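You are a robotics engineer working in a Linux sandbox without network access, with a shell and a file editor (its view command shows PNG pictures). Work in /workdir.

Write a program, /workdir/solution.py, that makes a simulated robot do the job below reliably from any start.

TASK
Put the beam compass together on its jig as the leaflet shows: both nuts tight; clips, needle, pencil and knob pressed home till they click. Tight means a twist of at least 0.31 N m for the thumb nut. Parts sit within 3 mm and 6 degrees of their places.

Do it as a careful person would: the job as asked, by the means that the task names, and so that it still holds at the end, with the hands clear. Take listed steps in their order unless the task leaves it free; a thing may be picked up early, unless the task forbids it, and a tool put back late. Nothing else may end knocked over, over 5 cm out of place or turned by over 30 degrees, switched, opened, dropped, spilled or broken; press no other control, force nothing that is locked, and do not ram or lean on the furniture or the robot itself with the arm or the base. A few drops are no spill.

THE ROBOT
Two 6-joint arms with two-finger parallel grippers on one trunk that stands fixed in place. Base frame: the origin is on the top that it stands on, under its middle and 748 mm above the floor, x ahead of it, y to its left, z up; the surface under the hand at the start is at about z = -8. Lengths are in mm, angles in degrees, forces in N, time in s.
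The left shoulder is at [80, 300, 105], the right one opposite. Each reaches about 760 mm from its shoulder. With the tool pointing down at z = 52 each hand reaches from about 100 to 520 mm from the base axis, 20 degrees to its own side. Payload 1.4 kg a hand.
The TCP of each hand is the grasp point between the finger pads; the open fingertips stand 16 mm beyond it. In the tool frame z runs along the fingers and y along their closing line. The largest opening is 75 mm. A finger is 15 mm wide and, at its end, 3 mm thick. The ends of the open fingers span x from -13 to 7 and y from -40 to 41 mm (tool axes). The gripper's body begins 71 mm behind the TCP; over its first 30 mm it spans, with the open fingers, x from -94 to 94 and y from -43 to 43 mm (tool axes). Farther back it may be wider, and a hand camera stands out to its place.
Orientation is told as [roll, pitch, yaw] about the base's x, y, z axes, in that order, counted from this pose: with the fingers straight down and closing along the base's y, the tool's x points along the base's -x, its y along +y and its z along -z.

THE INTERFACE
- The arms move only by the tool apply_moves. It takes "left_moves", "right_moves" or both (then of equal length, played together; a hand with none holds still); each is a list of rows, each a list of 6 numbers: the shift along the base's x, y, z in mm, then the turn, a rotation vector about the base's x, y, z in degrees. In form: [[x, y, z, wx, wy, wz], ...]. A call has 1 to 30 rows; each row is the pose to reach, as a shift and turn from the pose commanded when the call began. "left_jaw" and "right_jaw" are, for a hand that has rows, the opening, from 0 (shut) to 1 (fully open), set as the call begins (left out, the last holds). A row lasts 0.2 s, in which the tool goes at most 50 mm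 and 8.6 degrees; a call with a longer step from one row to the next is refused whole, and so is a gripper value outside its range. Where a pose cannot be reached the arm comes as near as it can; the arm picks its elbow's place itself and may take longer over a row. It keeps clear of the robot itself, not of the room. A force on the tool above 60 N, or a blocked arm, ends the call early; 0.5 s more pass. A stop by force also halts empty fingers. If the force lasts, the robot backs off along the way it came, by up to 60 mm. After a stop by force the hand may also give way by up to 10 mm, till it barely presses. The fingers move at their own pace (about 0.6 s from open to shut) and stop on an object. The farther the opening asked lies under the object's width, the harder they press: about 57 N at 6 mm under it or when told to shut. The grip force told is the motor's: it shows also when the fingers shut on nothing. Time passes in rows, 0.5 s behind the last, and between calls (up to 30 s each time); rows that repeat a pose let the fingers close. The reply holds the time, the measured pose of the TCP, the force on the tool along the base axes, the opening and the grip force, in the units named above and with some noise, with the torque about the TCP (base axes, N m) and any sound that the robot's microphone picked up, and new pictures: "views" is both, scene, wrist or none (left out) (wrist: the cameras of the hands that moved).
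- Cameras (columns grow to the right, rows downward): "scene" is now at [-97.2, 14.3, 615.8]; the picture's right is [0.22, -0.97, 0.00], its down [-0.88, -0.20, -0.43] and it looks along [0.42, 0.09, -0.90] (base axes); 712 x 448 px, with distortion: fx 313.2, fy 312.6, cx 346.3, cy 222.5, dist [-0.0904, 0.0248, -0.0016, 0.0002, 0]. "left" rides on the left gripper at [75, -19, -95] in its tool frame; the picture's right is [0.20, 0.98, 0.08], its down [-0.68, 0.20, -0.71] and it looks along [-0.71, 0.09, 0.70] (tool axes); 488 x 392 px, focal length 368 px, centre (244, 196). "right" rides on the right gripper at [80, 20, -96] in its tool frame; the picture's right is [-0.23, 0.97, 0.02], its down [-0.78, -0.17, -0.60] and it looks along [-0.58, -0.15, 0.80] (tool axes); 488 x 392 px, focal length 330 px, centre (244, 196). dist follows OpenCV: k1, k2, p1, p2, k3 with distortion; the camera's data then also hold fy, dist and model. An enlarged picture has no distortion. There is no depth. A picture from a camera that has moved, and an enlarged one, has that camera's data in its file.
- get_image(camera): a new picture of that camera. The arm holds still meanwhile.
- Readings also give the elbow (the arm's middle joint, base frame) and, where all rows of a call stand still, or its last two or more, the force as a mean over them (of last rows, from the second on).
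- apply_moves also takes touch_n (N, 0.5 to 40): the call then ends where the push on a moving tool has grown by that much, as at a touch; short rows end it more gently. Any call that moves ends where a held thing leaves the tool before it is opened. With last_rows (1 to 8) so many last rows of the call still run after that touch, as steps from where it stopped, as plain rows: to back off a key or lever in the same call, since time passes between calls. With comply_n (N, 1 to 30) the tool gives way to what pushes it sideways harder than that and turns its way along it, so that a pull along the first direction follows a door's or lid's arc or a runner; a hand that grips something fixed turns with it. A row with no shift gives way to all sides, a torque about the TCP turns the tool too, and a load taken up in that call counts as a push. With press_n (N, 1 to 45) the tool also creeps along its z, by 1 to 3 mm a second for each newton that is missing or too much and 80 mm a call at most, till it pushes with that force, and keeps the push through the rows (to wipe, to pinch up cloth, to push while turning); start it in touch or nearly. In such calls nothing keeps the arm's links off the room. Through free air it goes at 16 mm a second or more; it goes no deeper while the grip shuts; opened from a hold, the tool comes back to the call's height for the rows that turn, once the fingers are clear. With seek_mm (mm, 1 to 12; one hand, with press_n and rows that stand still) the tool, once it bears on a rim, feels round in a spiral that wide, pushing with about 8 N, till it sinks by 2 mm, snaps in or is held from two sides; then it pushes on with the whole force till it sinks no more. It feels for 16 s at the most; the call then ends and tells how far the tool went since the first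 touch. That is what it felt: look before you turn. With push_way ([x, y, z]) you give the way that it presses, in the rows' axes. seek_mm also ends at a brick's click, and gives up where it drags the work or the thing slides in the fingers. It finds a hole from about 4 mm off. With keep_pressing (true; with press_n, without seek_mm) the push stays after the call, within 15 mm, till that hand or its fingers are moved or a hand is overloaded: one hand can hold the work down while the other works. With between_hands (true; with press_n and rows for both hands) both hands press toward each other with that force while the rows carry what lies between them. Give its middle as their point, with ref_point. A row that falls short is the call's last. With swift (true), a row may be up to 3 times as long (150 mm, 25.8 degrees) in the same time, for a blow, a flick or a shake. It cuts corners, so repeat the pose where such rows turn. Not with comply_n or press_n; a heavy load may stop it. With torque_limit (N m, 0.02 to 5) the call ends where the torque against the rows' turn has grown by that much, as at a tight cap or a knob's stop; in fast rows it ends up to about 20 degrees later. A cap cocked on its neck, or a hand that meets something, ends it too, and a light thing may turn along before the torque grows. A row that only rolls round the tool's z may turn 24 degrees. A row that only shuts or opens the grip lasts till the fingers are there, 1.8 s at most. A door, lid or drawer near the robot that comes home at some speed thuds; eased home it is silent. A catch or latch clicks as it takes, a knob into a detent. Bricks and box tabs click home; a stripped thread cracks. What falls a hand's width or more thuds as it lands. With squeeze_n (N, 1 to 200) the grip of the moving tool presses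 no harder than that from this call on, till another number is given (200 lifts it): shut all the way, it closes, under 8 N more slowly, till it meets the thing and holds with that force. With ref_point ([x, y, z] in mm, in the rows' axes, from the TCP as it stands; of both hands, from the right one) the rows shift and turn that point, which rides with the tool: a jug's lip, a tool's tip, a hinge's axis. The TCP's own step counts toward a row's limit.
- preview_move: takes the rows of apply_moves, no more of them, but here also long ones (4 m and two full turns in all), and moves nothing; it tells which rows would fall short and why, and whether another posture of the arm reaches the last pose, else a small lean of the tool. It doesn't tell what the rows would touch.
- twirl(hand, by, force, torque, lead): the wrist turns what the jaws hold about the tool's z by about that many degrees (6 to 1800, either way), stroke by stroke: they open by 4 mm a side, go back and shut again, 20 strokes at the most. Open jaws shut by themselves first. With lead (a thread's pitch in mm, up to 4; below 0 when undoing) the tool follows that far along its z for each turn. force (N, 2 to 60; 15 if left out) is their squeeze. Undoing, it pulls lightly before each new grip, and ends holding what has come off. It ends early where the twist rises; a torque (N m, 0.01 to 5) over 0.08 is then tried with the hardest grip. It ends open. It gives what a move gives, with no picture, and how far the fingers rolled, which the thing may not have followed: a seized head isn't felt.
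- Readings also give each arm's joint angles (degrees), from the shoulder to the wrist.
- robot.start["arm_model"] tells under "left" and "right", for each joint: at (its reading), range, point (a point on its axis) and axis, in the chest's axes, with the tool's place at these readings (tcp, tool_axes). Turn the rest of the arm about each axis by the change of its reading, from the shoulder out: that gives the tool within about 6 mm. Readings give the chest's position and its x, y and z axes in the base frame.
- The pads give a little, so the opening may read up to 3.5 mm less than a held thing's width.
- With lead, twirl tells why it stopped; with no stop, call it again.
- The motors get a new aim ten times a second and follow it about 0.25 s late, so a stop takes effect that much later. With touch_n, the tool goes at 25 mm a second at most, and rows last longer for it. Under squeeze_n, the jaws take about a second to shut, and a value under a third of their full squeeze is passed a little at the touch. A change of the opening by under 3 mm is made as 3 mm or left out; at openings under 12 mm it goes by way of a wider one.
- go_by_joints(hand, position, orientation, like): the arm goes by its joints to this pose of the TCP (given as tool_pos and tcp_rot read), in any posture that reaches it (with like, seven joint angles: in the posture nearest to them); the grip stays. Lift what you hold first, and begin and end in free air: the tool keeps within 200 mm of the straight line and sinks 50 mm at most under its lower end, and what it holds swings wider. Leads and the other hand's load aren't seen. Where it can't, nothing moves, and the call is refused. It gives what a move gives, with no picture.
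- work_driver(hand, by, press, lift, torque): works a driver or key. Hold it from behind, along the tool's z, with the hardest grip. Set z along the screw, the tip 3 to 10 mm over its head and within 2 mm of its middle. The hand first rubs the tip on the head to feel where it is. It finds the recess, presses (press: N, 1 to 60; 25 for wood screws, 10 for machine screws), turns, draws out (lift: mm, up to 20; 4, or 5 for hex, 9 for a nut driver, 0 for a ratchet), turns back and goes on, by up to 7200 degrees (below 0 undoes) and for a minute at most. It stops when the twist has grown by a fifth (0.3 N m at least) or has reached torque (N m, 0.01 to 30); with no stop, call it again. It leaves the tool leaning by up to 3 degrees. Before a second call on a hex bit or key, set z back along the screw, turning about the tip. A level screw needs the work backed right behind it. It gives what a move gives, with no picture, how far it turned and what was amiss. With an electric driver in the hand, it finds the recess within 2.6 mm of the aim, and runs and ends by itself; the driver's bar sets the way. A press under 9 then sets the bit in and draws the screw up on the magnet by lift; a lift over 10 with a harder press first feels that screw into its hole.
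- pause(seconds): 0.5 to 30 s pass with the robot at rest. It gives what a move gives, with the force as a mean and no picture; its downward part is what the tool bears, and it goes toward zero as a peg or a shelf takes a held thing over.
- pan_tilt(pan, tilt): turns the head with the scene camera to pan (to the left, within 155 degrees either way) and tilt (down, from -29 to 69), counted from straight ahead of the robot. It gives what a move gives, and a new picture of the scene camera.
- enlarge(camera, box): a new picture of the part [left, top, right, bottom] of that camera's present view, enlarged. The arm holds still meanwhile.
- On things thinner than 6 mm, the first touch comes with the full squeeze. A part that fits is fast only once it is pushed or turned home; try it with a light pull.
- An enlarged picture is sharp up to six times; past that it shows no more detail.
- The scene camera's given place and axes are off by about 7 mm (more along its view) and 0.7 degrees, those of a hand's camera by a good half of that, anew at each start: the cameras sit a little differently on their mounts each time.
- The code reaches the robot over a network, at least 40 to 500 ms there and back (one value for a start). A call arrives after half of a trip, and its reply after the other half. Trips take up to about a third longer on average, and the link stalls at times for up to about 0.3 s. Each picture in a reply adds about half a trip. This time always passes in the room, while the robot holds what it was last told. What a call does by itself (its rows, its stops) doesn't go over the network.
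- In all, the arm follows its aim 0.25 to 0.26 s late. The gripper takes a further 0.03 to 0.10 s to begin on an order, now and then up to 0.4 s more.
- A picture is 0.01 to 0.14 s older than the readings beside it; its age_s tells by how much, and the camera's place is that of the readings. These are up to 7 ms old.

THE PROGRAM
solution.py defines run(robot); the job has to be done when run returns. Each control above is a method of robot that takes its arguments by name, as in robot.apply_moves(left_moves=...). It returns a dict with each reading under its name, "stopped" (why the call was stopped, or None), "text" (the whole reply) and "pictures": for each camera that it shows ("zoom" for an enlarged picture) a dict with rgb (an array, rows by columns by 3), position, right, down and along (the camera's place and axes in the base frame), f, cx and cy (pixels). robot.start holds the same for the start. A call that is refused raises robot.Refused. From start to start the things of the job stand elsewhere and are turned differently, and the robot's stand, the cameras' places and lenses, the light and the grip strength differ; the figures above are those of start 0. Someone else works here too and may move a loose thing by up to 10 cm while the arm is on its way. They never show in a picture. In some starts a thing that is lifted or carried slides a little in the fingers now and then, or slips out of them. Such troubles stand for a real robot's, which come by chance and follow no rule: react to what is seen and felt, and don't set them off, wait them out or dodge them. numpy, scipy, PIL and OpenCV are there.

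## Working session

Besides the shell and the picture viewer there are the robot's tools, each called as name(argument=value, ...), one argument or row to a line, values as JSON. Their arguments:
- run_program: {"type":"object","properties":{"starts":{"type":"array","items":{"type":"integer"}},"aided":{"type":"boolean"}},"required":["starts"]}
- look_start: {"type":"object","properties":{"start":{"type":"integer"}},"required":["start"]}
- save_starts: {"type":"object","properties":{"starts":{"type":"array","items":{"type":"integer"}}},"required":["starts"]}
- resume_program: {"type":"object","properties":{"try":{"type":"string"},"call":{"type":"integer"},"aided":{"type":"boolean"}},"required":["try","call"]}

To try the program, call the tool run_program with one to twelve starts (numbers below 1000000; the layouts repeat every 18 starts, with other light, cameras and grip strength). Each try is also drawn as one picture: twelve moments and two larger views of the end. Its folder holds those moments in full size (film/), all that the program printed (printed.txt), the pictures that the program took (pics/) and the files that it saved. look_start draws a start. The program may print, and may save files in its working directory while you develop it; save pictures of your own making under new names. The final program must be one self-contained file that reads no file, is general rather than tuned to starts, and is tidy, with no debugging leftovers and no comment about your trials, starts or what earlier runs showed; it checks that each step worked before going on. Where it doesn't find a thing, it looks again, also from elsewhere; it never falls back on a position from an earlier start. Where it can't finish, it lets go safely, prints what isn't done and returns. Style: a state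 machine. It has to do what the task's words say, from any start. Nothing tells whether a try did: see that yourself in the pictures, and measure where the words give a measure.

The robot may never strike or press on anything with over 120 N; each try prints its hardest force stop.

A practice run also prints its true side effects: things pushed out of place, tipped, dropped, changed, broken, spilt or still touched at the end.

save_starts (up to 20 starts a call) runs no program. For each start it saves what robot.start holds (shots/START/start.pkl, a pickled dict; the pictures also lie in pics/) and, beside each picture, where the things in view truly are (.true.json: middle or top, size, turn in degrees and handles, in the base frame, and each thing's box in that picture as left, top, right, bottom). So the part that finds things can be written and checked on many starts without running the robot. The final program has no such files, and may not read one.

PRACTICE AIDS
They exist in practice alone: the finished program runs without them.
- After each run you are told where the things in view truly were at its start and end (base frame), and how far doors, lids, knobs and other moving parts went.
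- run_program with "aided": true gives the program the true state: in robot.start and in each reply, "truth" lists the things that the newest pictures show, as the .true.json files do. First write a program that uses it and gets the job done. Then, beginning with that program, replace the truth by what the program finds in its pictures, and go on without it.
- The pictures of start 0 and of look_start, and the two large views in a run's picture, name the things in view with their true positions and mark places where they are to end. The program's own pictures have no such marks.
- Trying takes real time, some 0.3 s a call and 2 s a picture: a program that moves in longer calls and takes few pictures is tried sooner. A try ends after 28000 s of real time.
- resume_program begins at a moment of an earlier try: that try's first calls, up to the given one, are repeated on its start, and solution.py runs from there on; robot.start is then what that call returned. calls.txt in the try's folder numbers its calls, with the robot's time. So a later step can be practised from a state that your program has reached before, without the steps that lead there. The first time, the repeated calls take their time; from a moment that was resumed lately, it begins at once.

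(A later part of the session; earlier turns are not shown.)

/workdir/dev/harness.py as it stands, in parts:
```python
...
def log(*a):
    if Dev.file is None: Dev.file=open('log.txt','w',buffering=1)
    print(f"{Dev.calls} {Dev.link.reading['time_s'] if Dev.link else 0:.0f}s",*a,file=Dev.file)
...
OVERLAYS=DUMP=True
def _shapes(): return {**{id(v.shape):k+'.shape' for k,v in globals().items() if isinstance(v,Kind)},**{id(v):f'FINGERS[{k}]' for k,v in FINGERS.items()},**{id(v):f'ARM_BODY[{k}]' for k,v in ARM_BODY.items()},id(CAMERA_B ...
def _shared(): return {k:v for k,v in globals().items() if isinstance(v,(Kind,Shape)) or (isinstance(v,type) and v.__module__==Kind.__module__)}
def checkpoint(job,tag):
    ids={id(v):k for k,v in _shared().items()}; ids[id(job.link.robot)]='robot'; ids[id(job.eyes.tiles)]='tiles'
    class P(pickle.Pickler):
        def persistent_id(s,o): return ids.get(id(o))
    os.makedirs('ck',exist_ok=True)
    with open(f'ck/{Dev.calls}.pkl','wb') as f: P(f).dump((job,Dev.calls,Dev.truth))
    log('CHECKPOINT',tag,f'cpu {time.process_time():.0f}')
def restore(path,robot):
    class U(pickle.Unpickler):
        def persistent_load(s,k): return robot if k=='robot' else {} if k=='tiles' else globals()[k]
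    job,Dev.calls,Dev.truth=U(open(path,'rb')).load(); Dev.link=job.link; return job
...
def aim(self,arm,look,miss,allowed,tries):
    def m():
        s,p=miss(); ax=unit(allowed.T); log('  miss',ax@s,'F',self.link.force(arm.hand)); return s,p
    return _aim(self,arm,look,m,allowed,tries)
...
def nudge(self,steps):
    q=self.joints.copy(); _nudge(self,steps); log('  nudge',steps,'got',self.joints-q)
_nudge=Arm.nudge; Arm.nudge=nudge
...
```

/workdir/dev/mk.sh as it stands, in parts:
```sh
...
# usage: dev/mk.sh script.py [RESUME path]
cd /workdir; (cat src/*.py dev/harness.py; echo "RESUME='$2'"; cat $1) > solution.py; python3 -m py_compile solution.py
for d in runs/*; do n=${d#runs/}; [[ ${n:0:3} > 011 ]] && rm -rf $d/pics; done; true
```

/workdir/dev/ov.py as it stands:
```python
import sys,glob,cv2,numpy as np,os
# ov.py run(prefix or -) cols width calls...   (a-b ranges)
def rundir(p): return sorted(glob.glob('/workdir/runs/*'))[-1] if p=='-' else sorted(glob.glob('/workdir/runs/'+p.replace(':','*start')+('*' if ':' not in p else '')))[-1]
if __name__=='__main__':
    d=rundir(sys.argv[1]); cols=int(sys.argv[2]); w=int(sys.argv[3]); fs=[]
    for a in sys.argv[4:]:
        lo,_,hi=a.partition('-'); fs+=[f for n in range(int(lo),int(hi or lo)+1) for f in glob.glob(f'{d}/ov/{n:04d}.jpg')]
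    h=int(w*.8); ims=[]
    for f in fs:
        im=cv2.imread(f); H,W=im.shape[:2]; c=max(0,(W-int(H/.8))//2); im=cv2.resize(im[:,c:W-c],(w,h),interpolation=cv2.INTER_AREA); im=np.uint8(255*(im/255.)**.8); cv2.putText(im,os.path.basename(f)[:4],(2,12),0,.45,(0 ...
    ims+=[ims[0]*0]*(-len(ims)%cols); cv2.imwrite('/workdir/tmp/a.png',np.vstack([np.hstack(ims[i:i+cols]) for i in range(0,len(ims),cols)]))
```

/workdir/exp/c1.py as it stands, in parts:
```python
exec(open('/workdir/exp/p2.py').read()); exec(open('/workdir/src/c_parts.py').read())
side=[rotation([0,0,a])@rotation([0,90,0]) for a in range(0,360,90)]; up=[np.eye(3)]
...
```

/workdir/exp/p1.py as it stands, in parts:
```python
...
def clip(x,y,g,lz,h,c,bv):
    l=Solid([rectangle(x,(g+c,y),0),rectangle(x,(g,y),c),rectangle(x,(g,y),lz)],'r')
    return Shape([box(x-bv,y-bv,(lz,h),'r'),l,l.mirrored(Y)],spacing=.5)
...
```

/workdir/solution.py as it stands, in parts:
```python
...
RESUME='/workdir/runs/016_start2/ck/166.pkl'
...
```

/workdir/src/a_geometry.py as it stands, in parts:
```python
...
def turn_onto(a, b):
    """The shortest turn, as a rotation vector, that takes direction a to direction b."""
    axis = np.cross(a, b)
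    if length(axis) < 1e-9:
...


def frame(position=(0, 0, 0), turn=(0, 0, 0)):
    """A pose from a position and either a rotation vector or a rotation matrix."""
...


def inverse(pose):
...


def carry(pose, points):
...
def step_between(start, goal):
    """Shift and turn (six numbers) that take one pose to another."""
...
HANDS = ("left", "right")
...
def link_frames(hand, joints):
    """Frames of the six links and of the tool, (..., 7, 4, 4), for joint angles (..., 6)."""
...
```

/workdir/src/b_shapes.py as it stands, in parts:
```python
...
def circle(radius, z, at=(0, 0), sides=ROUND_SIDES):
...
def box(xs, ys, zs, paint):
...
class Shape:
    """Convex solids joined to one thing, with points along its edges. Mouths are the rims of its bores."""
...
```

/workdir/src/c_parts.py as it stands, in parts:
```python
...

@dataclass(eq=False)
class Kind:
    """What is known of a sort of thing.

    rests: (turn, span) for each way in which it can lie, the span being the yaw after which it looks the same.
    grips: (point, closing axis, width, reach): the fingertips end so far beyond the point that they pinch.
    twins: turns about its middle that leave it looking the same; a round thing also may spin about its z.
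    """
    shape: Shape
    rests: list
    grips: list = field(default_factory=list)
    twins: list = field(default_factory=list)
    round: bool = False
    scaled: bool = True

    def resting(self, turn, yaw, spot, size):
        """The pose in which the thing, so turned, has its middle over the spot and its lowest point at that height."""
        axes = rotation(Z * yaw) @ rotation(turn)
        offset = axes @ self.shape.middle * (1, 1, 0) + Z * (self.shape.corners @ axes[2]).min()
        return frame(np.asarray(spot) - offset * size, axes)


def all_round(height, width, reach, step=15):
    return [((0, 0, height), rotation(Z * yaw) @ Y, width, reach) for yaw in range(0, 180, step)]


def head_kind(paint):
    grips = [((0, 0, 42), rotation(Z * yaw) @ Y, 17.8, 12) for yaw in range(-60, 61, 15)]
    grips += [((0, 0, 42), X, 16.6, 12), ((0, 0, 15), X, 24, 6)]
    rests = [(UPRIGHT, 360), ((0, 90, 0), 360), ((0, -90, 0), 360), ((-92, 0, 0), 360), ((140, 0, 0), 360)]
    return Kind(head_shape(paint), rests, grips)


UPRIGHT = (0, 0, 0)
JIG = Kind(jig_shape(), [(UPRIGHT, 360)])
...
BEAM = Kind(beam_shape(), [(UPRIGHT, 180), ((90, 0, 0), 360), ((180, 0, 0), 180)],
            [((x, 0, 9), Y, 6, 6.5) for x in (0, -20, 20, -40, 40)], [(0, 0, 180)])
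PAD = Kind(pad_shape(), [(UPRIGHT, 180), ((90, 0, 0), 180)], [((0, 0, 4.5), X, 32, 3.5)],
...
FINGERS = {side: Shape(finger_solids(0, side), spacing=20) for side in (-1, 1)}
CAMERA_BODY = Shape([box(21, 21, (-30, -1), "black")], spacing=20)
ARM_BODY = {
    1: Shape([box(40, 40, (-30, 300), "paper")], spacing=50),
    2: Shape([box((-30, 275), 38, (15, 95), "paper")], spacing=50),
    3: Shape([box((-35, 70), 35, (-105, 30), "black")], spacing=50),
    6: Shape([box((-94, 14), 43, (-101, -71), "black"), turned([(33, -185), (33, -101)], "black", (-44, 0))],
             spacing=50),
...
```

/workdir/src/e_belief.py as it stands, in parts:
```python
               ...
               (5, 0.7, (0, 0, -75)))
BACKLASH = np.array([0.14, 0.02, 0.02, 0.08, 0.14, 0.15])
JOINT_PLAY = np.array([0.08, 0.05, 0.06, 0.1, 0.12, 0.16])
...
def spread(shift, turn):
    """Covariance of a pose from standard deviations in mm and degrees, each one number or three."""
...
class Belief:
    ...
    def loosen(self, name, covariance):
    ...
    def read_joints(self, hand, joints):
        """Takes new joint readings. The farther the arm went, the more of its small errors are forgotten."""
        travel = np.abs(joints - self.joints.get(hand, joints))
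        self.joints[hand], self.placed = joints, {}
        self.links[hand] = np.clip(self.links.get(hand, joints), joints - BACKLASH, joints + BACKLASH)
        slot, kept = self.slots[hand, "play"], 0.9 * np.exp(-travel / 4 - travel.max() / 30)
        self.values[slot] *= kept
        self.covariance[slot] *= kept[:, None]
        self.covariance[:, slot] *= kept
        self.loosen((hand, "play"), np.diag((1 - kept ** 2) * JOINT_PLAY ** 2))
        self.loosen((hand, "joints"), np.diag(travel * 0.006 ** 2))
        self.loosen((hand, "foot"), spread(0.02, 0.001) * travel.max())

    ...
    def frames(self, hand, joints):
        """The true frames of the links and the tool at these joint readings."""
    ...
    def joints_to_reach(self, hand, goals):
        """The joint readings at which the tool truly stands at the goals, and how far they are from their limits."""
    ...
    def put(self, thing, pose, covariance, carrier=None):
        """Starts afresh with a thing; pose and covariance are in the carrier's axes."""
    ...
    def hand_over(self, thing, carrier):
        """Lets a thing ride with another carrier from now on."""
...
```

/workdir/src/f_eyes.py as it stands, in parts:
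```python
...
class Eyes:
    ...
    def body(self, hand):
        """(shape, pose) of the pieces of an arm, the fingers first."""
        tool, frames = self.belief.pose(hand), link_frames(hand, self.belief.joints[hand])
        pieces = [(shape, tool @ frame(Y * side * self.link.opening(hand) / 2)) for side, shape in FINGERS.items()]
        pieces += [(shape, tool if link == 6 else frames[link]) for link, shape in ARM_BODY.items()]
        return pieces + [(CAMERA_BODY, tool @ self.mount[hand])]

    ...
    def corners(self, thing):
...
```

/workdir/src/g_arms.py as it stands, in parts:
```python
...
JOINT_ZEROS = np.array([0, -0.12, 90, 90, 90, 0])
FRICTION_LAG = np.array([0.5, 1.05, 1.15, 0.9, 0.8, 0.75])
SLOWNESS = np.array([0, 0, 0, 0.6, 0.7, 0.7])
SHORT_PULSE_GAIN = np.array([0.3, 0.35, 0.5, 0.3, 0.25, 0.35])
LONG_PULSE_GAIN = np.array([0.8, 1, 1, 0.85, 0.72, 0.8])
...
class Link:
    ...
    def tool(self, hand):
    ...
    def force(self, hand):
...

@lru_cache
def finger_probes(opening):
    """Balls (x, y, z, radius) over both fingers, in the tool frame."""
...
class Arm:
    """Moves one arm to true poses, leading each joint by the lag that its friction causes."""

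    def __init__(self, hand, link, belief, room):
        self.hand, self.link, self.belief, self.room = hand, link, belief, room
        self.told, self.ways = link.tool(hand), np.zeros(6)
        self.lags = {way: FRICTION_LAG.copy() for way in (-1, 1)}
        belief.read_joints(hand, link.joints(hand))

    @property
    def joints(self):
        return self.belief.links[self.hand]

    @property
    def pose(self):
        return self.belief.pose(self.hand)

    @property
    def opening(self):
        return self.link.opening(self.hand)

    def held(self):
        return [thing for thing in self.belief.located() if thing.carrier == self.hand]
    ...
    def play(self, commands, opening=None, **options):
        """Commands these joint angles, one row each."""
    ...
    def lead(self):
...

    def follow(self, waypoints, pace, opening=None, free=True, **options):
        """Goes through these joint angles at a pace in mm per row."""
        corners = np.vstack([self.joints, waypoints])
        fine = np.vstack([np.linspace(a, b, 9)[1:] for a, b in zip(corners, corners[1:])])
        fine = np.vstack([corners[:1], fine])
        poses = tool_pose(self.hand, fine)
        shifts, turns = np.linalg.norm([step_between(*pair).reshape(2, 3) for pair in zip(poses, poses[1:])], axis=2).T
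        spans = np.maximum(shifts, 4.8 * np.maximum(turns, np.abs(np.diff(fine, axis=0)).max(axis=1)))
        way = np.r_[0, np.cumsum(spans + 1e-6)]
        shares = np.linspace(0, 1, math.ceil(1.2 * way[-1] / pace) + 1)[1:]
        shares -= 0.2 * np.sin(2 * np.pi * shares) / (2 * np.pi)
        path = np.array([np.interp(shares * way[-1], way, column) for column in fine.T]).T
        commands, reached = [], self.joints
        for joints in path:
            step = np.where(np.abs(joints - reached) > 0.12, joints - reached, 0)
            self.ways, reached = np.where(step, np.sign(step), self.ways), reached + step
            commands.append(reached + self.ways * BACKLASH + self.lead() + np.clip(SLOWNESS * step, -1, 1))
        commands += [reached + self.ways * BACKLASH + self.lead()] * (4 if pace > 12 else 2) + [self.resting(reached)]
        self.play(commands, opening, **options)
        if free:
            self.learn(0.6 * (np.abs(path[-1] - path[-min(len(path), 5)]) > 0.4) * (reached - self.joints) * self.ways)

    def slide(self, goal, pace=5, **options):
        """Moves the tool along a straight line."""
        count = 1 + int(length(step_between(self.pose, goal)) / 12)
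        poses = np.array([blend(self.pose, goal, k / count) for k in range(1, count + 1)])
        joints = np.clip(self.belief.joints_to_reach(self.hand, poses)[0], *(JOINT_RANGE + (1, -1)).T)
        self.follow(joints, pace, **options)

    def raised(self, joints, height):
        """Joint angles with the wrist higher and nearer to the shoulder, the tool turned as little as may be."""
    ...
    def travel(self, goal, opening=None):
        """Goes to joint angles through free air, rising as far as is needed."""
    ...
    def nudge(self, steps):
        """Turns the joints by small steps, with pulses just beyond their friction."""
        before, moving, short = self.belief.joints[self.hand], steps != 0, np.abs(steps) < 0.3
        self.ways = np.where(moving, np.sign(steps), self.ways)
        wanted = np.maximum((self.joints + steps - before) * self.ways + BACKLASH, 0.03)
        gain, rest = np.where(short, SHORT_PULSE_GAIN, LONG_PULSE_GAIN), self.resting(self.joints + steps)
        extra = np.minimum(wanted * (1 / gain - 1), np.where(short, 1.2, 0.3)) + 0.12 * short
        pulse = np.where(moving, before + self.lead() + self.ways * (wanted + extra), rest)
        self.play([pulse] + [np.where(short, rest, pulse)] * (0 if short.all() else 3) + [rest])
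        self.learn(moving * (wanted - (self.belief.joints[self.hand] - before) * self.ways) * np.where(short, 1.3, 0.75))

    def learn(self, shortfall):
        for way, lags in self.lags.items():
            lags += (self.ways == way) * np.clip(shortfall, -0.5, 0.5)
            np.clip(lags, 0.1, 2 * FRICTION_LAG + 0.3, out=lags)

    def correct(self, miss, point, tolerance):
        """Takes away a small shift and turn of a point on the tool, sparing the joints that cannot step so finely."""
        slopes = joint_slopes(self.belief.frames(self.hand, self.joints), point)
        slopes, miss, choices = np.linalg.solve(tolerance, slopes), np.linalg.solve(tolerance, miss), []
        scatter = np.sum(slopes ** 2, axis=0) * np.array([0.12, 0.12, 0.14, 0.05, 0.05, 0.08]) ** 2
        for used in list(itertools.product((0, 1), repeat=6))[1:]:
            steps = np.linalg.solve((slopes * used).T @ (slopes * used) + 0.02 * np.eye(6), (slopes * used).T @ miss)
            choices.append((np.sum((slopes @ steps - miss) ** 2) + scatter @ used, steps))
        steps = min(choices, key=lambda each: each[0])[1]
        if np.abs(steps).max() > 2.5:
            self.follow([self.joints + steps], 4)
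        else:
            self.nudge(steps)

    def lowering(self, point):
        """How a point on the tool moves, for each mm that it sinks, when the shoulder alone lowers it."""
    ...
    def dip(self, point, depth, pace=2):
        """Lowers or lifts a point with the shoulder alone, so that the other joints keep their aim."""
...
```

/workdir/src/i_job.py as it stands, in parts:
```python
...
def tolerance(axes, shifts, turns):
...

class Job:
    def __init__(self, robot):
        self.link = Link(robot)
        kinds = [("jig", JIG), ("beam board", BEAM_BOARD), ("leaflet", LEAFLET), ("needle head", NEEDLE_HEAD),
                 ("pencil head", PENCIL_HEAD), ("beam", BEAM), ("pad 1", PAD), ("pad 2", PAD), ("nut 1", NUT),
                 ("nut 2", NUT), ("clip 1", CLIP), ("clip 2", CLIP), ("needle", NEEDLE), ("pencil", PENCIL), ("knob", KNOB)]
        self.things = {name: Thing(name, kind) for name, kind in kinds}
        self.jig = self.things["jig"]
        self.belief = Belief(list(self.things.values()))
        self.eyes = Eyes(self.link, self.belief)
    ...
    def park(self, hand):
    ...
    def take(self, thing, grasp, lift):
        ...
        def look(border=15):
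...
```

```bash
cd /workdir && grep -v "see left" $(ls -d runs/* | tail -1)/log.txt | cut -c1-190 | head -90;  python3 dev/ov.py - 3 450 167-170
```

```text
167 238s photo scene 
170 242s    see scene jig True [0.77 e0.84 c0.81 sh0.29 su0] d 0.1mm 0.0deg
170 242s    see scene needle head True [0.63 e0.73 c0.71 sh0.47 su4] [0.67 e0.75 c0.73 sh0.47 su0] d 0.5mm 0.1deg
171 242s   miss [ 2.2   1.84  1.37  0.43 -1.04  0.09] F [ 0.1 -1.  -0.2]
172 245s   nudge [ 0.    0.35  0.   -0.62  0.    0.  ] got [-0.04  0.51  0.06 -0.79 -0.02  0.  ]
173 245s   miss [-0.57 -0.06 -1.26  0.3  -0.85  0.11] F [0.6 0.7 0.5]
174 247s   nudge [ 0.   -0.22  0.    0.13  0.08  0.  ] got [-0.05 -0.41 -0.03  0.04  0.04  0.  ]
175 247s   miss [-0.06 -0.51  0.77 -0.03 -0.7   0.09] F [ 3.3 -1.6  0.7]
176 248s   nudge [ 0.    0.16  0.    0.   -0.08  0.29] got [-0.03  0.16  0.    0.02 -0.14  0.71]
177 248s   miss [-0.39  1.14 -0.15  0.29 -0.66 -0.77] F [-0.4  1.6 -0.3]
178 250s   nudge [ 0.    0.    0.    0.    0.26 -0.58] got [ 0.    0.02  0.    0.    0.34 -0.8 ]
179 250s   miss [ 0.32 -1.22  0.07 -0.11 -0.95  0.23] F [-0.4  0.5 -0.5]
180 252s   nudge [ 0.    0.    0.    0.   -0.28  0.53] got [ 0.    0.    0.    0.   -0.33  0.1 ]
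181 252s   miss [-0.68  0.65 -0.23  0.32 -0.67 -0.05] F [ 0.2  2.4 -1.2]
182 254s   nudge [0.   0.   0.   0.   0.27 0.16] got [ 0.    0.   -0.01  0.    0.22  0.1 ]
183 254s   miss [ 0.2  -0.54 -0.05  0.01 -0.87 -0.19] F [-0.4  0.1  0.5]
184 256s   nudge [ 0.    0.    0.    0.   -0.14  0.12] got [ 0.   -0.    0.03  0.   -0.3   0.  ]
185 256s   miss [-0.74  0.81 -0.31  0.36 -0.62 -0.21] F [0.4 1.3 0.2]
186 257s   nudge [0.  0.  0.  0.  0.3 0. ] got [ 0.    0.   -0.01  0.01  0.39  0.01]
187 257s   miss [ 0.42 -0.79  0.   -0.06 -0.92 -0.24] F [-0.8  1.8  0. ]
188 259s   nudge [ 0.    0.    0.    0.   -0.24  0.  ] got [ 0.    0.   -0.02  0.   -0.23  0.  ]
189 259s   miss [-0.43  0.41 -0.15  0.24 -0.71 -0.23] F [0.9 0.8 0.5]
190 260s   nudge [0.   0.   0.   0.   0.16 0.  ] got [0.   0.   0.   0.   0.12 0.  ]
191 260s   miss [ 0.29 -0.64 -0.04  0.01 -0.87 -0.26] F [-0.4  1.5  0.3]
193 263s DIP False [-0.31  1.22 -0.31  1.24  0.03  0.2 ] [-2.9  4.   1. ] {-1: array([0.5 , 1.47, 1.15, 0.5 , 0.12, 0.61]), 1: array([0.5 , 0.95, 0.87, 0.91, 0.37, 0.67])}
198 269s    see scene jig True [0.75 e0.82 c0.80 sh0.29 su0] d 0.0mm 0.0deg
198 269s    see scene needle head True [0.59 e0.69 c0.71 sh0.47 su6] [0.66 e0.74 c0.75 sh0.47 su1] d 0.5mm 0.1deg
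199 269s   miss [ 2.05  0.77  1.43  0.4  -1.04  0.18] F [-0.6 -0.9 -1.1]
200 272s   nudge [ 0.    0.34  0.   -0.49 -0.15  0.2 ] got [ 0.    0.63  0.09 -0.19 -0.07  0.41]
201 272s   miss [ 2.16  1.3  -2.36  0.79 -1.44 -0.51] F [ 0.7 -0.6  1.7]
202 274s   nudge [ 0.   -0.41  0.   -0.38 -0.09 -0.48] got [ 0.   -0.53 -0.05 -0.61  0.   -0.61]
203 274s   miss [-1.53 -1.5   0.82  0.05 -0.4   0.29] F [ 1.  -1.2  0.4]
204 276s   nudge [ 0.    0.15  0.    0.37 -0.07  0.29] got [ 0.01  0.17  0.03  0.4  -0.08  0.29]
205 276s   miss [ 0.89  0.73 -0.68  0.58 -0.94 -0.26] F [-0.3 -0.2  0.1]
206 278s   nudge [ 0.    0.    0.   -0.19  0.   -0.24] got [ 0.    0.    0.   -0.24  0.   -0.3 ]
207 278s   miss [-0.56 -0.45 -0.55  0.39 -0.7   0.25] F [ 0.   0.4 -0.3]
208 279s   nudge [0.   0.   0.   0.13 0.   0.2 ] got [0.   0.   0.01 0.08 0.   0.41]
209 279s   miss [ 0.42  0.48 -0.84  0.53 -0.86 -0.31] F [ 0.9 -2.   1.1]
210 281s   nudge [ 0.   -0.14  0.    0.    0.   -0.63] got [ 0.    0.   -0.04  0.11  0.   -0.6 ]
211 281s   miss [ 0.12 -0.03 -0.64  0.52 -0.88  0.49] F [-0.2 -0.1 -1.7]
213 284s DIP True [-0.62  0.1  -3.11  1.15  0.95 -0.57] [-0.7 -0.1 -0.2] {-1: array([0.5 , 1.58, 1.  , 0.49, 0.61, 0.54]), 1: array([0.5 , 0.69, 0.71, 0.77, 0.37, 0.12])}
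218 290s    see scene jig True [0.77 e0.83 c0.82 sh0.29 su0] d 0.0mm 0.0deg
218 290s    see scene needle head True [0.61 e0.70 c0.71 sh0.47 su2] [0.68 e0.75 c0.76 sh0.47 su1] d 0.3mm 0.1deg
219 290s   miss [ 0.69  0.87  2.3   0.62 -0.68  0.23] F [ 0.4 -1.3  0.6]
220 293s   nudge [ 0.    0.53  0.   -0.31  0.09  0.23] got [ 0.    0.39  0.03 -0.19  0.    0.1 ]
221 293s   miss [ 0.68 -0.06  0.19  0.63 -0.93  0.03] F [0.9 0.6 1.1]
222 295s   nudge [ 0.    0.    0.   -0.11 -0.12  0.  ] got [ 0.    0.    0.01  0.   -0.34  0.  ]
223 295s   miss [-0.65  1.79 -0.17  1.06 -0.63  0.05] F [-1.8  1.7 -0.8]
224 297s   nudge [ 0.    0.    0.   -0.11  0.5   0.  ] got [ 0.    0.03  0.   -0.12  0.34  0.  ]
225 297s   miss [-0.1  -0.32 -0.01  0.57 -0.82  0.01] F [-1.1  1.9 -0.4]
226 299s   nudge [0.   0.   0.   0.   0.   0.31] got [ 0.    0.    0.01 -0.06  0.    0.2 ]
227 299s   miss [-0.08 -0.19 -0.09  0.56 -0.82 -0.19] F [ 0.3 -0.3  0.9]
229 302s DIP True [-0.18 -0.07 -5.41  1.47  1.16  0.25] [-1.8  1.1  0.6] {-1: array([0.5 , 1.6 , 0.95, 0.85, 0.33, 0.54]), 1: array([0.5 , 0.8 , 0.73, 0.77, 0.61, 0.37])}
234 308s    see scene jig True [0.76 e0.83 c0.81 sh0.29 su0] d 0.0mm 0.0deg
234 308s    see scene needle head True [0.60 e0.69 c0.69 sh0.46 su2] [0.67 e0.74 c0.75 sh0.46 su1] d 0.3mm 0.0deg
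235 308s   miss [ 0.44  0.16  2.44  0.2  -0.33 -0.09] F [ 1.7 -1.6 -0.2]
236 311s   nudge [ 0.    0.52  0.   -0.17  0.    0.15] got [ 0.    0.68  0.09 -0.13  0.    0.11]
237 311s   miss [ 0.54  0.4  -1.38  0.56 -0.8  -0.4 ] F [-0.8 -0.6  0.1]
238 313s   nudge [ 0.   -0.26  0.    0.    0.   -0.58] got [ 0.   -0.06 -0.02  0.    0.   -0.71]
239 313s   miss [ 0.04 -0.2  -1.05  0.52 -0.74  0.48] F [ 2.1 -3.   1. ]
241 316s DIP True [ 0.12  0.2  -4.41  1.18  0.93 -0.5 ] [-1.4 -0.5  0.2] {-1: array([0.5 , 1.65, 0.87, 0.64, 0.33, 0.44]), 1: array([0.5 , 0.67, 0.5 , 0.67, 0.61, 0.42])}
246 322s    see scene jig True [0.77 e0.84 c0.80 sh0.30 su0] d 0.0mm 0.0deg
246 322s    see scene needle head True [0.60 e0.68 c0.71 sh0.47 su2] [0.67 e0.74 c0.76 sh0.47 su1] d 0.2mm 0.0deg
247 322s   miss [ 0.57 -0.26  3.75  0.3  -0.51 -0.41] F [ 1.6 -1.8  0.5]
248 325s   nudge [ 0.    0.77  0.    0.   -0.24 -0.84] got [ 0.    0.74  0.08 -0.   -0.33 -0.6 ]
249 325s   miss [-0.35  0.98 -0.49  1.11 -0.84  0.38] F [-0.8  0.2 -1.3]
250 327s   nudge [ 0.    0.    0.   -0.12  0.3   0.4 ] got [ 0.    0.02  0.   -0.13  0.32  0.49]
251 327s   miss [ 0.49 -0.55 -0.4   0.66 -1.03 -0.33] F [-0.7  0.3  0. ]
252 328s   nudge [ 0.    0.    0.    0.   -0.21 -0.13] got [ 0.    0.   -0.   -0.01 -0.14 -0.  ]
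253 328s   miss [-0.38  0.39 -0.53  0.89 -0.85 -0.14] F [-0.2 -0.3  0.5]
254 330s   nudge [0.   0.   0.   0.   0.15 0.  ] got [0.   0.   0.   0.   0.41 0.  ]
255 330s   miss [ 0.94 -1.41 -0.31  0.45 -1.19 -0.14] F [-1.7  1.3  0.2]
256 332s   nudge [ 0.    0.    0.    0.   -0.46  0.  ] got [ 0.    0.    0.    0.   -0.31  0.  ]
257 332s   miss [ 0.01 -0.2  -0.55  0.75 -0.96 -0.12] F [-1.4  0.1  0. ]
259 335s DIP True [-0.3   0.11 -5.52  1.6   1.43  0.1 ] [-0.5  0.3  0.6] {-1: array([0.5 , 1.6 , 0.93, 0.69, 0.43, 0.78]), 1: array([0.5 , 0.69, 0.64, 0.66, 0.26, 0.27])}
261 338s END cpu 4
```

View /workdir/tmp/a.png

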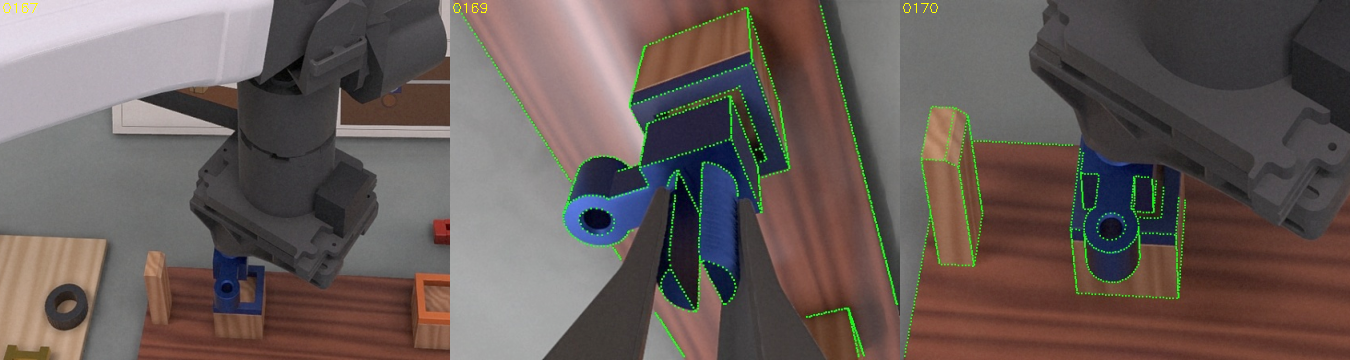

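```bash
cd /workdir && python3 - <<'E'
p='src/g_arms.py'; s=open(p).read()
a=s.index('    def resting('); b=s.index('    def follow(')
s=s[:a]+'''    def resting(self, steps=0):
        """A command that leaves the motors at rest so far from where they are, at the end of their slack."""
        return self.motors + steps + 0.3 * self.lead()

    def set_jaw(self, opening, **options):
        self.play([self.resting()] * 3, opening, **options)

'''+s[b:]
s=s.replace('''    @property
    def pose(self):''','''    @property
    def motors(self):
        return self.belief.joints[self.hand]

    @property
    def pose(self):''')
a=s.index('        commands, reached = [], self.joints'); b=s.index('    def slide(')
s=s[:a]+'''        commands, reached, idle, dwell = [], self.joints, np.full(6, np.inf), 4 if pace > 12 else 2
        for joints in [*path, *[path[-1]] * (dwell + 1)]:
            step = np.where(np.abs(joints - reached) > np.where(idle, 0.15, 0.03), joints - reached, 0)
            self.ways, reached, idle = np.where(step, np.sign(step), self.ways), reached + step, np.where(step, 0, idle + 1)
            motors = np.where(idle < np.inf, reached + self.ways * BACKLASH, self.motors)
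            commands.append(motors + np.where(idle > dwell, 0.3, 1) * self.lead() + np.clip(SLOWNESS * step, -1, 1))
        self.play(commands, opening, **options)
        if free:
            self.learn(0.6 * (idle <= dwell + 2) * (reached - self.joints) * self.ways)

'''+s[b:]
a=s.index('        before, moving, short ='); b=s.index('    def learn(')
s=s[:a]+'''        before, moving, short = self.motors, steps != 0, np.abs(steps) < 0.3
        self.ways = np.where(moving, np.sign(steps), self.ways)
        gain, rest = np.where(short, SHORT_PULSE_GAIN, LONG_PULSE_GAIN), self.resting(steps)
        extra = np.minimum(np.abs(steps) * (1 / gain - 1), np.where(short, 1.2, 0.2))
        pulse = np.where(moving, before + steps + self.lead() + self.ways * extra, rest)
        self.play([pulse] + [np.where(short, rest, pulse)] * (0 if short.all() else 3) + [rest])
        self.learn(moving * (before + steps - self.motors) * self.ways * np.where(short, 1.2, 0.7))

'''+s[b:]
s=s.replace('self.nudge(steps)','self.nudge(0.85 * steps)').replace('FRICTION_LAG = np.array([0.5, 1.05, 1.15, 0.9, 0.8, 0.75])','FRICTION_LAG = np.array([0.5, 1.1, 1.05, 0.85, 0.65, 0.65])')
open(p,'w').write(s)
p='src/e_belief.py'; s=open(p).read()
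s=s.replace('BACKLASH = np.array([0.14, 0.02, 0.02, 0.08, 0.14, 0.15])','BACKLASH = np.array([0.14, 0.02, 0.02, 0.05, 0.07, 0.1])').replace('0.9 * np.exp(-travel / 4 - travel.max() / 30)','0.95 * np.exp(-travel / 0.7 - travel.max() / 30)')
open(p,'w').write(s)
p='src/f_eyes.py'; s=open(p).read()
s=s.replace('''        pieces += [(shape, tool if link == 6 else frames[link]) for link, shape in ARM_BODY.items()]
        return pieces + [(CAMERA_BODY, tool @ self.mount[hand])]''','''        return pieces + [(shape, tool if link == 6 else frames[link]) for link, shape in ARM_BODY.items()]''').replace('link_frames(hand, self.belief.joints[hand])','self.belief.frames(hand, self.belief.links[hand])')
open(p,'w').write(s)
p='src/c_parts.py'; s=open(p).read()
s=s.replace('CAMERA_BODY = Shape([box(21, 21, (-30, -1), "black")], spacing=20)\n','').replace('for x in (0, -20, 20, -40, 40)]','for x in (0, -20, 20)] + [((0, 0, 8), Z, 16, 2)]')
open(p,'w').write(s)
p='dev/harness.py'; s=open(p).read()
s=s.replace(",id(CAMERA_BODY):'CAMERA_BODY'","").replace("q=self.joints.copy(); _nudge(self,steps); log('  nudge',steps,'got',self.joints-q)","q=self.motors.copy(); _nudge(self,steps); log('  nudge',steps,'got',self.motors-q)")
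open(p,'w').write(s)
p='src/i_job.py'; s=open(p).read()
s=s.replace('''class Job:
''','''@dataclass
class Step:
    """A part goes down onto its seat on the base.

    depth: how far above the seat it first may touch. entry: how far it then sinks without force.
    play: the misses along x and y, and about z, that still let it enter.
    """
    part: str
    base: str
    seat: tuple
    depth: float
    entry: float
    play: tuple
    fastening: str = None


STEPS = [
    Step("needle head", "jig", (-75, 0, 56.2), 7, 7, (0.3, 0.3, 0.8)),
    Step("pencil head", "jig", (75, 0, 56.2), 7, 7, (0.3, 0.3, 0.8)),
    Step("beam", "jig", (0, 0, 77.7), 33.5, 33.5, (1.5, 0.2, 0.12)),
    Step("pad 1", "needle head", (0, 0, 37.5), 17.5, 17.5, (0.5, 0.22, 1)),
    Step("pad 2", "pencil head", (0, 0, 37.5), 17.5, 17.5, (0.5, 0.22, 1)),
    Step("nut 1", "needle head", (0, 0, 45.5), 9.5, 2, (0.5, 0.5, 90), "screw"),
    Step("nut 2", "pencil head", (0, 0, 45.5), 9.5, 2, (0.5, 0.5, 90), "screw"),
    Step("clip 1", "beam", (-112, 0, 1.55), 10.2, 1, (0.35, 0.5, 2), "press"),
    Step("clip 2", "beam", (112, 0, 1.55), 10.2, 1, (0.35, 0.5, 2), "press"),
    Step("needle", "needle head", (0, -30.1, -31.3), 52.8, 45, (0.8, 0.8, 90), "press"),
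    Step("pencil", "pencil head", (0, -30.1, -31.3), 52.8, 45, (0.8, 0.8, 90), "press"),
    Step("knob", "needle", (0, 0, 96.7), 11.9, 3, (0.5, 0.5, 90), "press"),
]


class Job:
''')
s+='''
    def seat(self, step):
        """Where the step's part belongs, by where its base is now."""
        belief, base = self.belief, self.things[step.base]
        pose = nearest_twin(base.kind, belief.pose(base), belief.pose(self.jig), belief.scale)
        pose = pose @ frame(np.array(step.seat) * belief.scale)
        if step.part == "beam":
            slots = [carry(belief.pose(self.things[name]), 50 * Z * belief.scale) for name in ("needle head", "pencil head")]
            first, second = carry(inverse(pose), slots)
            pose = pose @ frame(Y * (first + second) / 2, turn_onto(X, (second - first) * (1, 1, 0)))
        return pose

    def offset(self, step):
        """Shift and turn of the step's part from its seat, in the seat's axes."""
        part, seat = self.things[step.part], self.seat(step)
        return step_between(frame(), inverse(seat) @ nearest_twin(part.kind, self.belief.pose(part), seat, self.belief.scale))

    def watch(self, step, cameras):
        """Looks at the step's part together with what it goes onto."""
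        part, base, seat = self.things[step.part], self.things[step.base], self.seat(step)
        points = np.vstack([self.eyes.corners(part), carry(seat, circle(20, step.depth - 15))])
        others = [self.things[name] for name in ("needle head", "pencil head") if step.part == "beam"]
        for camera in cameras:
            seen = self.eyes.look(camera, list(dict.fromkeys([self.jig, *others, base, part])), points, 12)
        return seen[-1]

    def tool_for(self, step, height):
        """The tool pose that holds the step's part so high above its seat."""
        part, seat = self.things[step.part], self.seat(step) @ frame(Z * height)
        pose = nearest_twin(part.kind, self.belief.pose(part), seat, self.belief.scale)
        return seat @ inverse(pose) @ self.belief.pose(part.carrier)

    def insert(self, step, arm):
        top, entry = step.depth * self.belief.scale, min(step.entry, 5)

        def nose():
            return carry(self.seat(step), self.offset(step)[:3])

        def miss(height):
            return np.kron(np.eye(2), self.seat(step)[:3, :3]) @ (np.eye(6)[2] * top - self.offset(step)) - arm.lowering(nose()) * height, nose()

        arm.slide(self.tool_for(step, top + 6), 5)
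        for attempt in range(8):
            self.watch(step, [arm.hand, "scene"])
            allowed = tolerance(self.seat(step), (*step.play[:2], 1), (2, 2 if step.part != "beam" else 0.8, step.play[2]))
            allowed[:, 2] = arm.lowering(nose()) * 2
            self.aim(arm, lambda: self.watch(step, [arm.hand]), lambda: miss(4), allowed, 14)
            arm.dip(nose(), self.offset(step)[2] - top + max(entry, 3) + 1)
            self.watch(step, [arm.hand])
            log('DIP', self.offset(step) - np.eye(6)[2] * top, self.link.force(arm.hand))
            if self.offset(step)[2] < top - min(0.4 * entry, 1.5):
                return True
            arm.dip(nose(), -4.5)
        return False

    def fetch(self, step):
        part, belief = self.things[step.part], self.belief
        lift = 62 if step.depth > 50 else 20
        grasp = self.planner.grasp(part, belief.pose(part), self.seat(step), (lift, step.depth + 8), step.fastening == "screw")
        log('grasp',step.part,grasp.hand,grasp.tool[:3,1:].T.ravel(),grasp.opening,grasp.cost)
        self.park(HANDS[grasp.hand == "left"])
        arm = self.arms[grasp.hand]
        self.take(part, grasp, lift)
        above = self.seat(step) @ frame(Z * (step.depth + 8)) @ grasp.twin @ inverse(part.pose)
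        arm.travel(arm.raised(belief.joints_to_reach(arm.hand, above)[0], 25))
        belief.loosen(part, spread(0.3, 0.5))
        self.watch(step, [arm.hand, "scene"])
        return arm

    def release(self, step, arm):
        part = self.things[step.part]
        arm.set_jaw(arm.opening + 11)
        self.belief.hand_over(part, self.jig)
        self.belief.put(part, inverse(self.belief.pose(self.jig)) @ self.seat(step), spread(0.7, min(2, 60 / part.kind.shape.radius)), self.jig)
        self.belief.loosen(self.jig, spread((0.3, 0.3, 0), (0, 0, 0.1)))
        arm.slide(arm.pose @ frame(-Z * 25), 6)
        self.watch(step, [arm.hand])
        log('PLACED', step.part, self.offset(step))
'''
open(p,'w').write(s)
p='src/h_planner.py'; s=open(p).read()
s=s.replace('''@lru_cache
def grips_of''','''def nearest_twin(kind, pose, reference, scale):
    """Of the poses that look the same as this one, the one that is turned most like the reference."""
    middle, twins = frame(kind.shape.middle * scale), []
    for turn in (UPRIGHT, *kind.twins):
        twin = pose @ middle @ frame(turn=turn) @ inverse(middle)
        seen = twin[:3, :3].T @ reference[:3, :3]
        spin = math.degrees(math.atan2(seen[1, 0] - seen[0, 1], seen[0, 0] + seen[1, 1]))
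        twins.append(twin @ frame(turn=Z * spin * kind.round))
    return max(twins, key=lambda twin: np.sum(twin[:3, :3] * reference[:3, :3]))


@lru_cache
def grips_of''')
open(p,'w').write(s)
E
cat > dev/x3.py <<'E'
def main(robot):
    J=restore(RESUME,robot); B=J.belief; E=J.eyes; T=J.things; arm=J.arms['left']
    for k,step in enumerate(STEPS[:6]):
        if k: arm=J.fetch(step); checkpoint(J,'fetched '+step.part)
        if not J.insert(step,arm): return
        checkpoint(J,'entered')
        if k==5: return
        arm.slide(J.tool_for(step,0.5 if k<3 else 2),4,free=False); J.watch(step,[arm.hand]); log('DOWN',J.offset(step),J.link.force(arm.hand))
        J.release(step,arm)
E
cat > dev/lg.sh <<'E'
#!/bin/bash
# lg.sh run pattern-to-drop
d=$(python3 -c "import sys;sys.path.insert(0,'/workdir/dev');from ov import rundir;print(rundir('$1'))"); grep -Ev "${2:-xxxx}" $d/log.txt | cut -c1-${3:-170}
E
chmod +x dev/lg.sh; dev/mk.sh dev/x3.py /workdir/runs/016_start2/ck/166.pkl
```

```text
(no output)
```

resume_program(
  try="016_start2",
  call=166,
)

```text
start 2: the program ran to its end; ended at 463 s after 145 calls; force stops 0; side effects: none; picture: runs/018_start2/film.png
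truly, at the start (base frame, mm): needle head middle [406.0, 161.0, 26.0], turned 63.0 degrees; pencil head middle [336.0, 346.0, 35.0], turned -176.0 degrees; compass beam middle [323.0, -289.0, 24.0], turned 4.0 degrees; pressure pad middle [241.0, 317.0, 19.0], turned -87.0 degrees; pressure pad middle [245.0, 242.0, 19.0], turned -87.0 degrees; thumb nut middle [188.0, 335.0, 14.0], turned 152.0 degrees; end clip middle [394.0, -75.0, 6.0], turned 95.0 degrees; thumb nut middle [290.0, 226.0, 14.0], turned -145.0 degrees; end clip middle [366.0, -201.0, 15.0], turned 179.0 degrees; compass needle middle [200.0, -203.0, 65.0], turned -86.0 degrees; holder pencil middle [204.0, -253.0, 70.0], turned -86.0 degrees; wooden knob middle [172.0, -155.0, 10.0], turned 160.0 degrees; beam board middle [320.0, -242.0, 31.0], turned -86.0 degrees; head board middle [249.0, 280.0, 7.0], turned -87.0 degrees; white t-shirt middle [356.0, -543.0, 37.0], its own corners (two of the hem, then the upper outer ends) [[353.0, -481.0, 4.0], [360.0, -544.0, 4.0], [264.0, -586.0, 4.0], [432.0, -491.0, 4.0]], the middle of its top edge [356.0, -634.0, 6.0], 19% lying open; flag middle [342.0, 549.0, 17.0], its own corners [[316.0, 472.0, 4.0], [282.0, 567.0, 0.0], [284.0, 633.0, 0.0], [439.0, 520.0, 1.0]], 36% lying open
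truly, at the end (base frame, mm): needle head middle [279.0, 86.0, 82.0], turned -87.0 degrees; compass beam middle [297.0, 12.0, 84.0], turned 93.0 degrees; end clip middle [394.0, -75.0, 6.0], turned 95.0 degrees; end clip middle [366.0, -201.0, 15.0], turned 175.0 degrees; wooden knob middle [172.0, -155.0, 10.0], turned 160.0 degrees; head board middle [249.0, 280.0, 7.0], turned -87.0 degrees; compass jig middle [281.0, 11.0, 43.0], turned -87.0 degrees; beam board middle [320.0, -242.0, 31.0], turned -86.0 degrees; laundry tray middle [350.0, -542.0, 25.0], turned -88.0 degrees
crashed
```

```bash
cd /workdir && dev/lg.sh - 'nudge|miss|see.*True \[0.[789]' | head -70
```

```text
169 242s    see scene needle head True [0.59 e0.68 c0.73 sh0.47 su5] [0.65 e0.72 c0.78 sh0.47 su0] d 0.7mm 0.1deg
176 250s DIP [-0.24 -0.42 -6.41 -0.89  1.62 -0.03] [-0.3  1.4  0.1]
176 250s CHECKPOINT entered cpu 1
178 252s DOWN [-0.13 -0.24  1.37  0.12 -0.09  0.15] [ 1.1 -2.6  0.2]
181 256s PLACED needle head [-0.28 -0.11 -0.27 -0.31 -0.43 -0.22]
181 256s grasp pencil head left [-0.5  -0.87 -0.    0.11 -0.07 -0.99 -0.47  0.27 45.66] 37.622 1.9815661461917449
194 282s CHECKPOINT fetched pencil head cpu 2
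200 290s DIP [-0.36 -0.15 -4.91 -0.92  1.15  0.18] [-2.8  4.4 -1.9]
200 290s CHECKPOINT entered cpu 2
202 293s DOWN [ 0.03  0.07 -0.08 -0.13  0.19  0.17] [ 2.8 -2.6  0.4]
205 298s PLACED pencil head [-0.02  0.1  -0.1   0.05  0.31  0.18]
205 298s grasp beam right [ 0.    1.    0.    0.13  0.   -0.99 18.55  0.   18.39] 25.939999999999998 0.2915467679989763
210 311s    see right beam True [0.66 e0.70 c0.99 sh0.60 su12] d 1.2mm 1.1deg
221 327s    see right pencil head None  d 0.0mm 0.0deg
222 327s    see scene beam True [0.63 e0.65 c0.96 sh0.80 su2] [0.65 e0.66 c0.95 sh0.80 su1] d 1.4mm 0.4deg
222 327s CHECKPOINT fetched beam cpu 3
224 332s    see right pencil head None  d 0.0mm 0.0deg
226 332s    see right pencil head None  d 0.0mm 0.0deg
228 335s    see right pencil head None  d 0.0mm 0.0deg
230 337s    see right pencil head None  d 0.0mm 0.0deg
232 341s    see right pencil head None  d 0.0mm 0.0deg
232 341s DIP [ 0.09  0.1  -5.99 -0.83 -1.06  0.05] [-2.2 -3.  -2.8]
232 341s CHECKPOINT entered cpu 3
234 345s    see right pencil head None  d 0.0mm 0.0deg
234 345s DOWN [ 0.33 -0.12  0.53 -0.    0.03 -0.11] [ 0.7  0.4 -0.2]
237 350s    see right pencil head None  d 0.0mm 0.0deg
237 350s PLACED beam [ 0.09 -0.28 -0.07  0.34 -0.09 -0.13]
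237 350s grasp pad 1 left [ 1.    0.    0.    0.    0.   -1.    0.    0.   16.99] 51.68 2.9288758435946787
250 375s    see scene needle head True [0.65 e0.70 c0.88 sh0.63 su5] [0.70 e0.74 c0.89 sh0.66 su3] d 0.3mm 0.0deg
250 375s    see scene pad 1 False [0.23 e0.32 c0.33 sh0.63 su1] [0.23 e0.33 c0.33 sh0.63 su1] d 0.0mm 0.0deg
250 375s CHECKPOINT fetched pad 1 cpu 4
253 379s    see scene needle head True [0.55 e0.64 c0.70 sh0.55 su2] [0.58 e0.67 c0.71 sh0.58 su2] d 0.1mm 0.0deg
253 379s    see scene pad 1 False [0.25 e0.34 c0.33 sh0.64 su1] [0.23 e0.33 c0.31 sh0.72 su1] d 0.0mm 0.0deg
262 387s    see left needle head True [0.61 e0.66 c0.96 sh0.33 su13] [0.82 e0.83 c0.99 sh0.43 su0] d 1.3mm 2.3deg
262 387s DIP [ 0.17  1.96 -5.8  -4.16  1.32 -0.25] [-0.4  0.5  1.2]
262 387s CHECKPOINT entered cpu 5
264 391s    see left needle head True [0.68 e0.79 c0.98 sh0.44 su34] d 2.2mm 0.4deg
264 391s DOWN [ 0.18  0.47  4.64  0.02 -0.46 -0.04] [ 0.3  0.2 -0.1]
267 396s    see left needle head True [0.52 e0.67 c0.94 sh0.50 su44] [0.81 e0.83 c0.96 sh0.50 su0] d 0.5mm 2.0deg
267 396s PLACED pad 1 [ 0.57  0.29  0.4  -0.02  0.63  0.39]
267 396s grasp pad 2 left [ 1.    0.    0.    0.    0.13 -0.99  0.   -1.64 16.88] 51.68 6.915307259492616
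280 420s    see scene jig True [0.69 e0.79 c0.72 sh0.05 su2] d 0.3mm 0.1deg
280 420s    see scene pencil head None  d 0.0mm 0.0deg
280 420s    see scene pad 2 None  d 0.0mm 0.0deg
280 420s CHECKPOINT fetched pad 2 cpu 6
283 424s    see scene jig None  d 0.0mm 0.0deg
283 424s    see scene pencil head None  d 0.0mm 0.0deg
283 424s    see scene pad 2 None  d 0.0mm 0.0deg
300 439s DIP [-0.11 -0.02 -2.91 -0.1   1.    0.05] [-2.1  1.3  0.7]
300 439s CHECKPOINT entered cpu 7
302 443s DOWN [ 0.35 -0.83  2.    0.11 -0.05  0.02] [ 0.3 -1.9  0.7]
305 447s PLACED pad 2 [ 0.19 -0.19  0.1  -1.07 -0.58  0.16]
305 447s grasp nut 1 left [-0.5   0.87  0.    0.    0.   -1.    0.    0.   18.48] 51.68 0.3234201222312689
310 461s    see left nut 1 False [0.01 e0.01 c0.01 sh1.00 su0] [0.01 e0.01 c0.01 sh1.00 su0] d 0.0mm 0.0deg
310 461s Traceback (most recent call last):
  File "solution.py", line 1706, in run
  File "solution.py", line 1728, in main
  File "solution.py", line 1633, in fetch
  File "solution.py", line 1565, in take
  File "solution.py", line 1714, in aim
  File "solution.py", line 1538, in aim
  File "solution.py", line 1554, in look
<run_path>.Trouble: the nut 1 is not where it was

310 461s END cpu 7
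```

```bash
cd /workdir && python3 dev/ov.py - 4 340 210 226 230 237 246 253 260 262 264 298 307 310; dev/lg.sh - | grep -E "^(30[7-9]|26[0-2])"
```

```text
260 384s    see left jig True [0.91 e0.91 c1.00 sh0.06 su1] d 0.5mm 0.1deg
260 384s    see left needle head True [0.77 e0.77 c1.00 sh0.37 su1] d 0.1mm 0.1deg
260 384s    see left pad 1 True [0.82 e0.83 c0.97 sh0.78 su0] d 0.0mm 0.0deg
260 384s   miss [-0.28  0.04 -1.09  1.32 -0.94  0.22] F [ 3.1 -2.6  0.8]
262 387s    see left jig True [0.91 e0.92 c1.00 sh0.06 su1] d 0.4mm 0.1deg
262 387s    see left needle head True [0.61 e0.66 c0.96 sh0.33 su13] [0.82 e0.83 c0.99 sh0.43 su0] d 1.3mm 2.3deg
262 387s    see left pad 1 True [0.75 e0.76 c0.98 sh0.66 su0] d 0.0mm 0.0deg
262 387s DIP [ 0.17  1.96 -5.8  -4.16  1.32 -0.25] [-0.4  0.5  1.2]
262 387s CHECKPOINT entered cpu 5
308 458s    see left nut 1 True [0.81 e0.86 c0.88 sh1.00 su2] d 2.9mm 1.8deg
```

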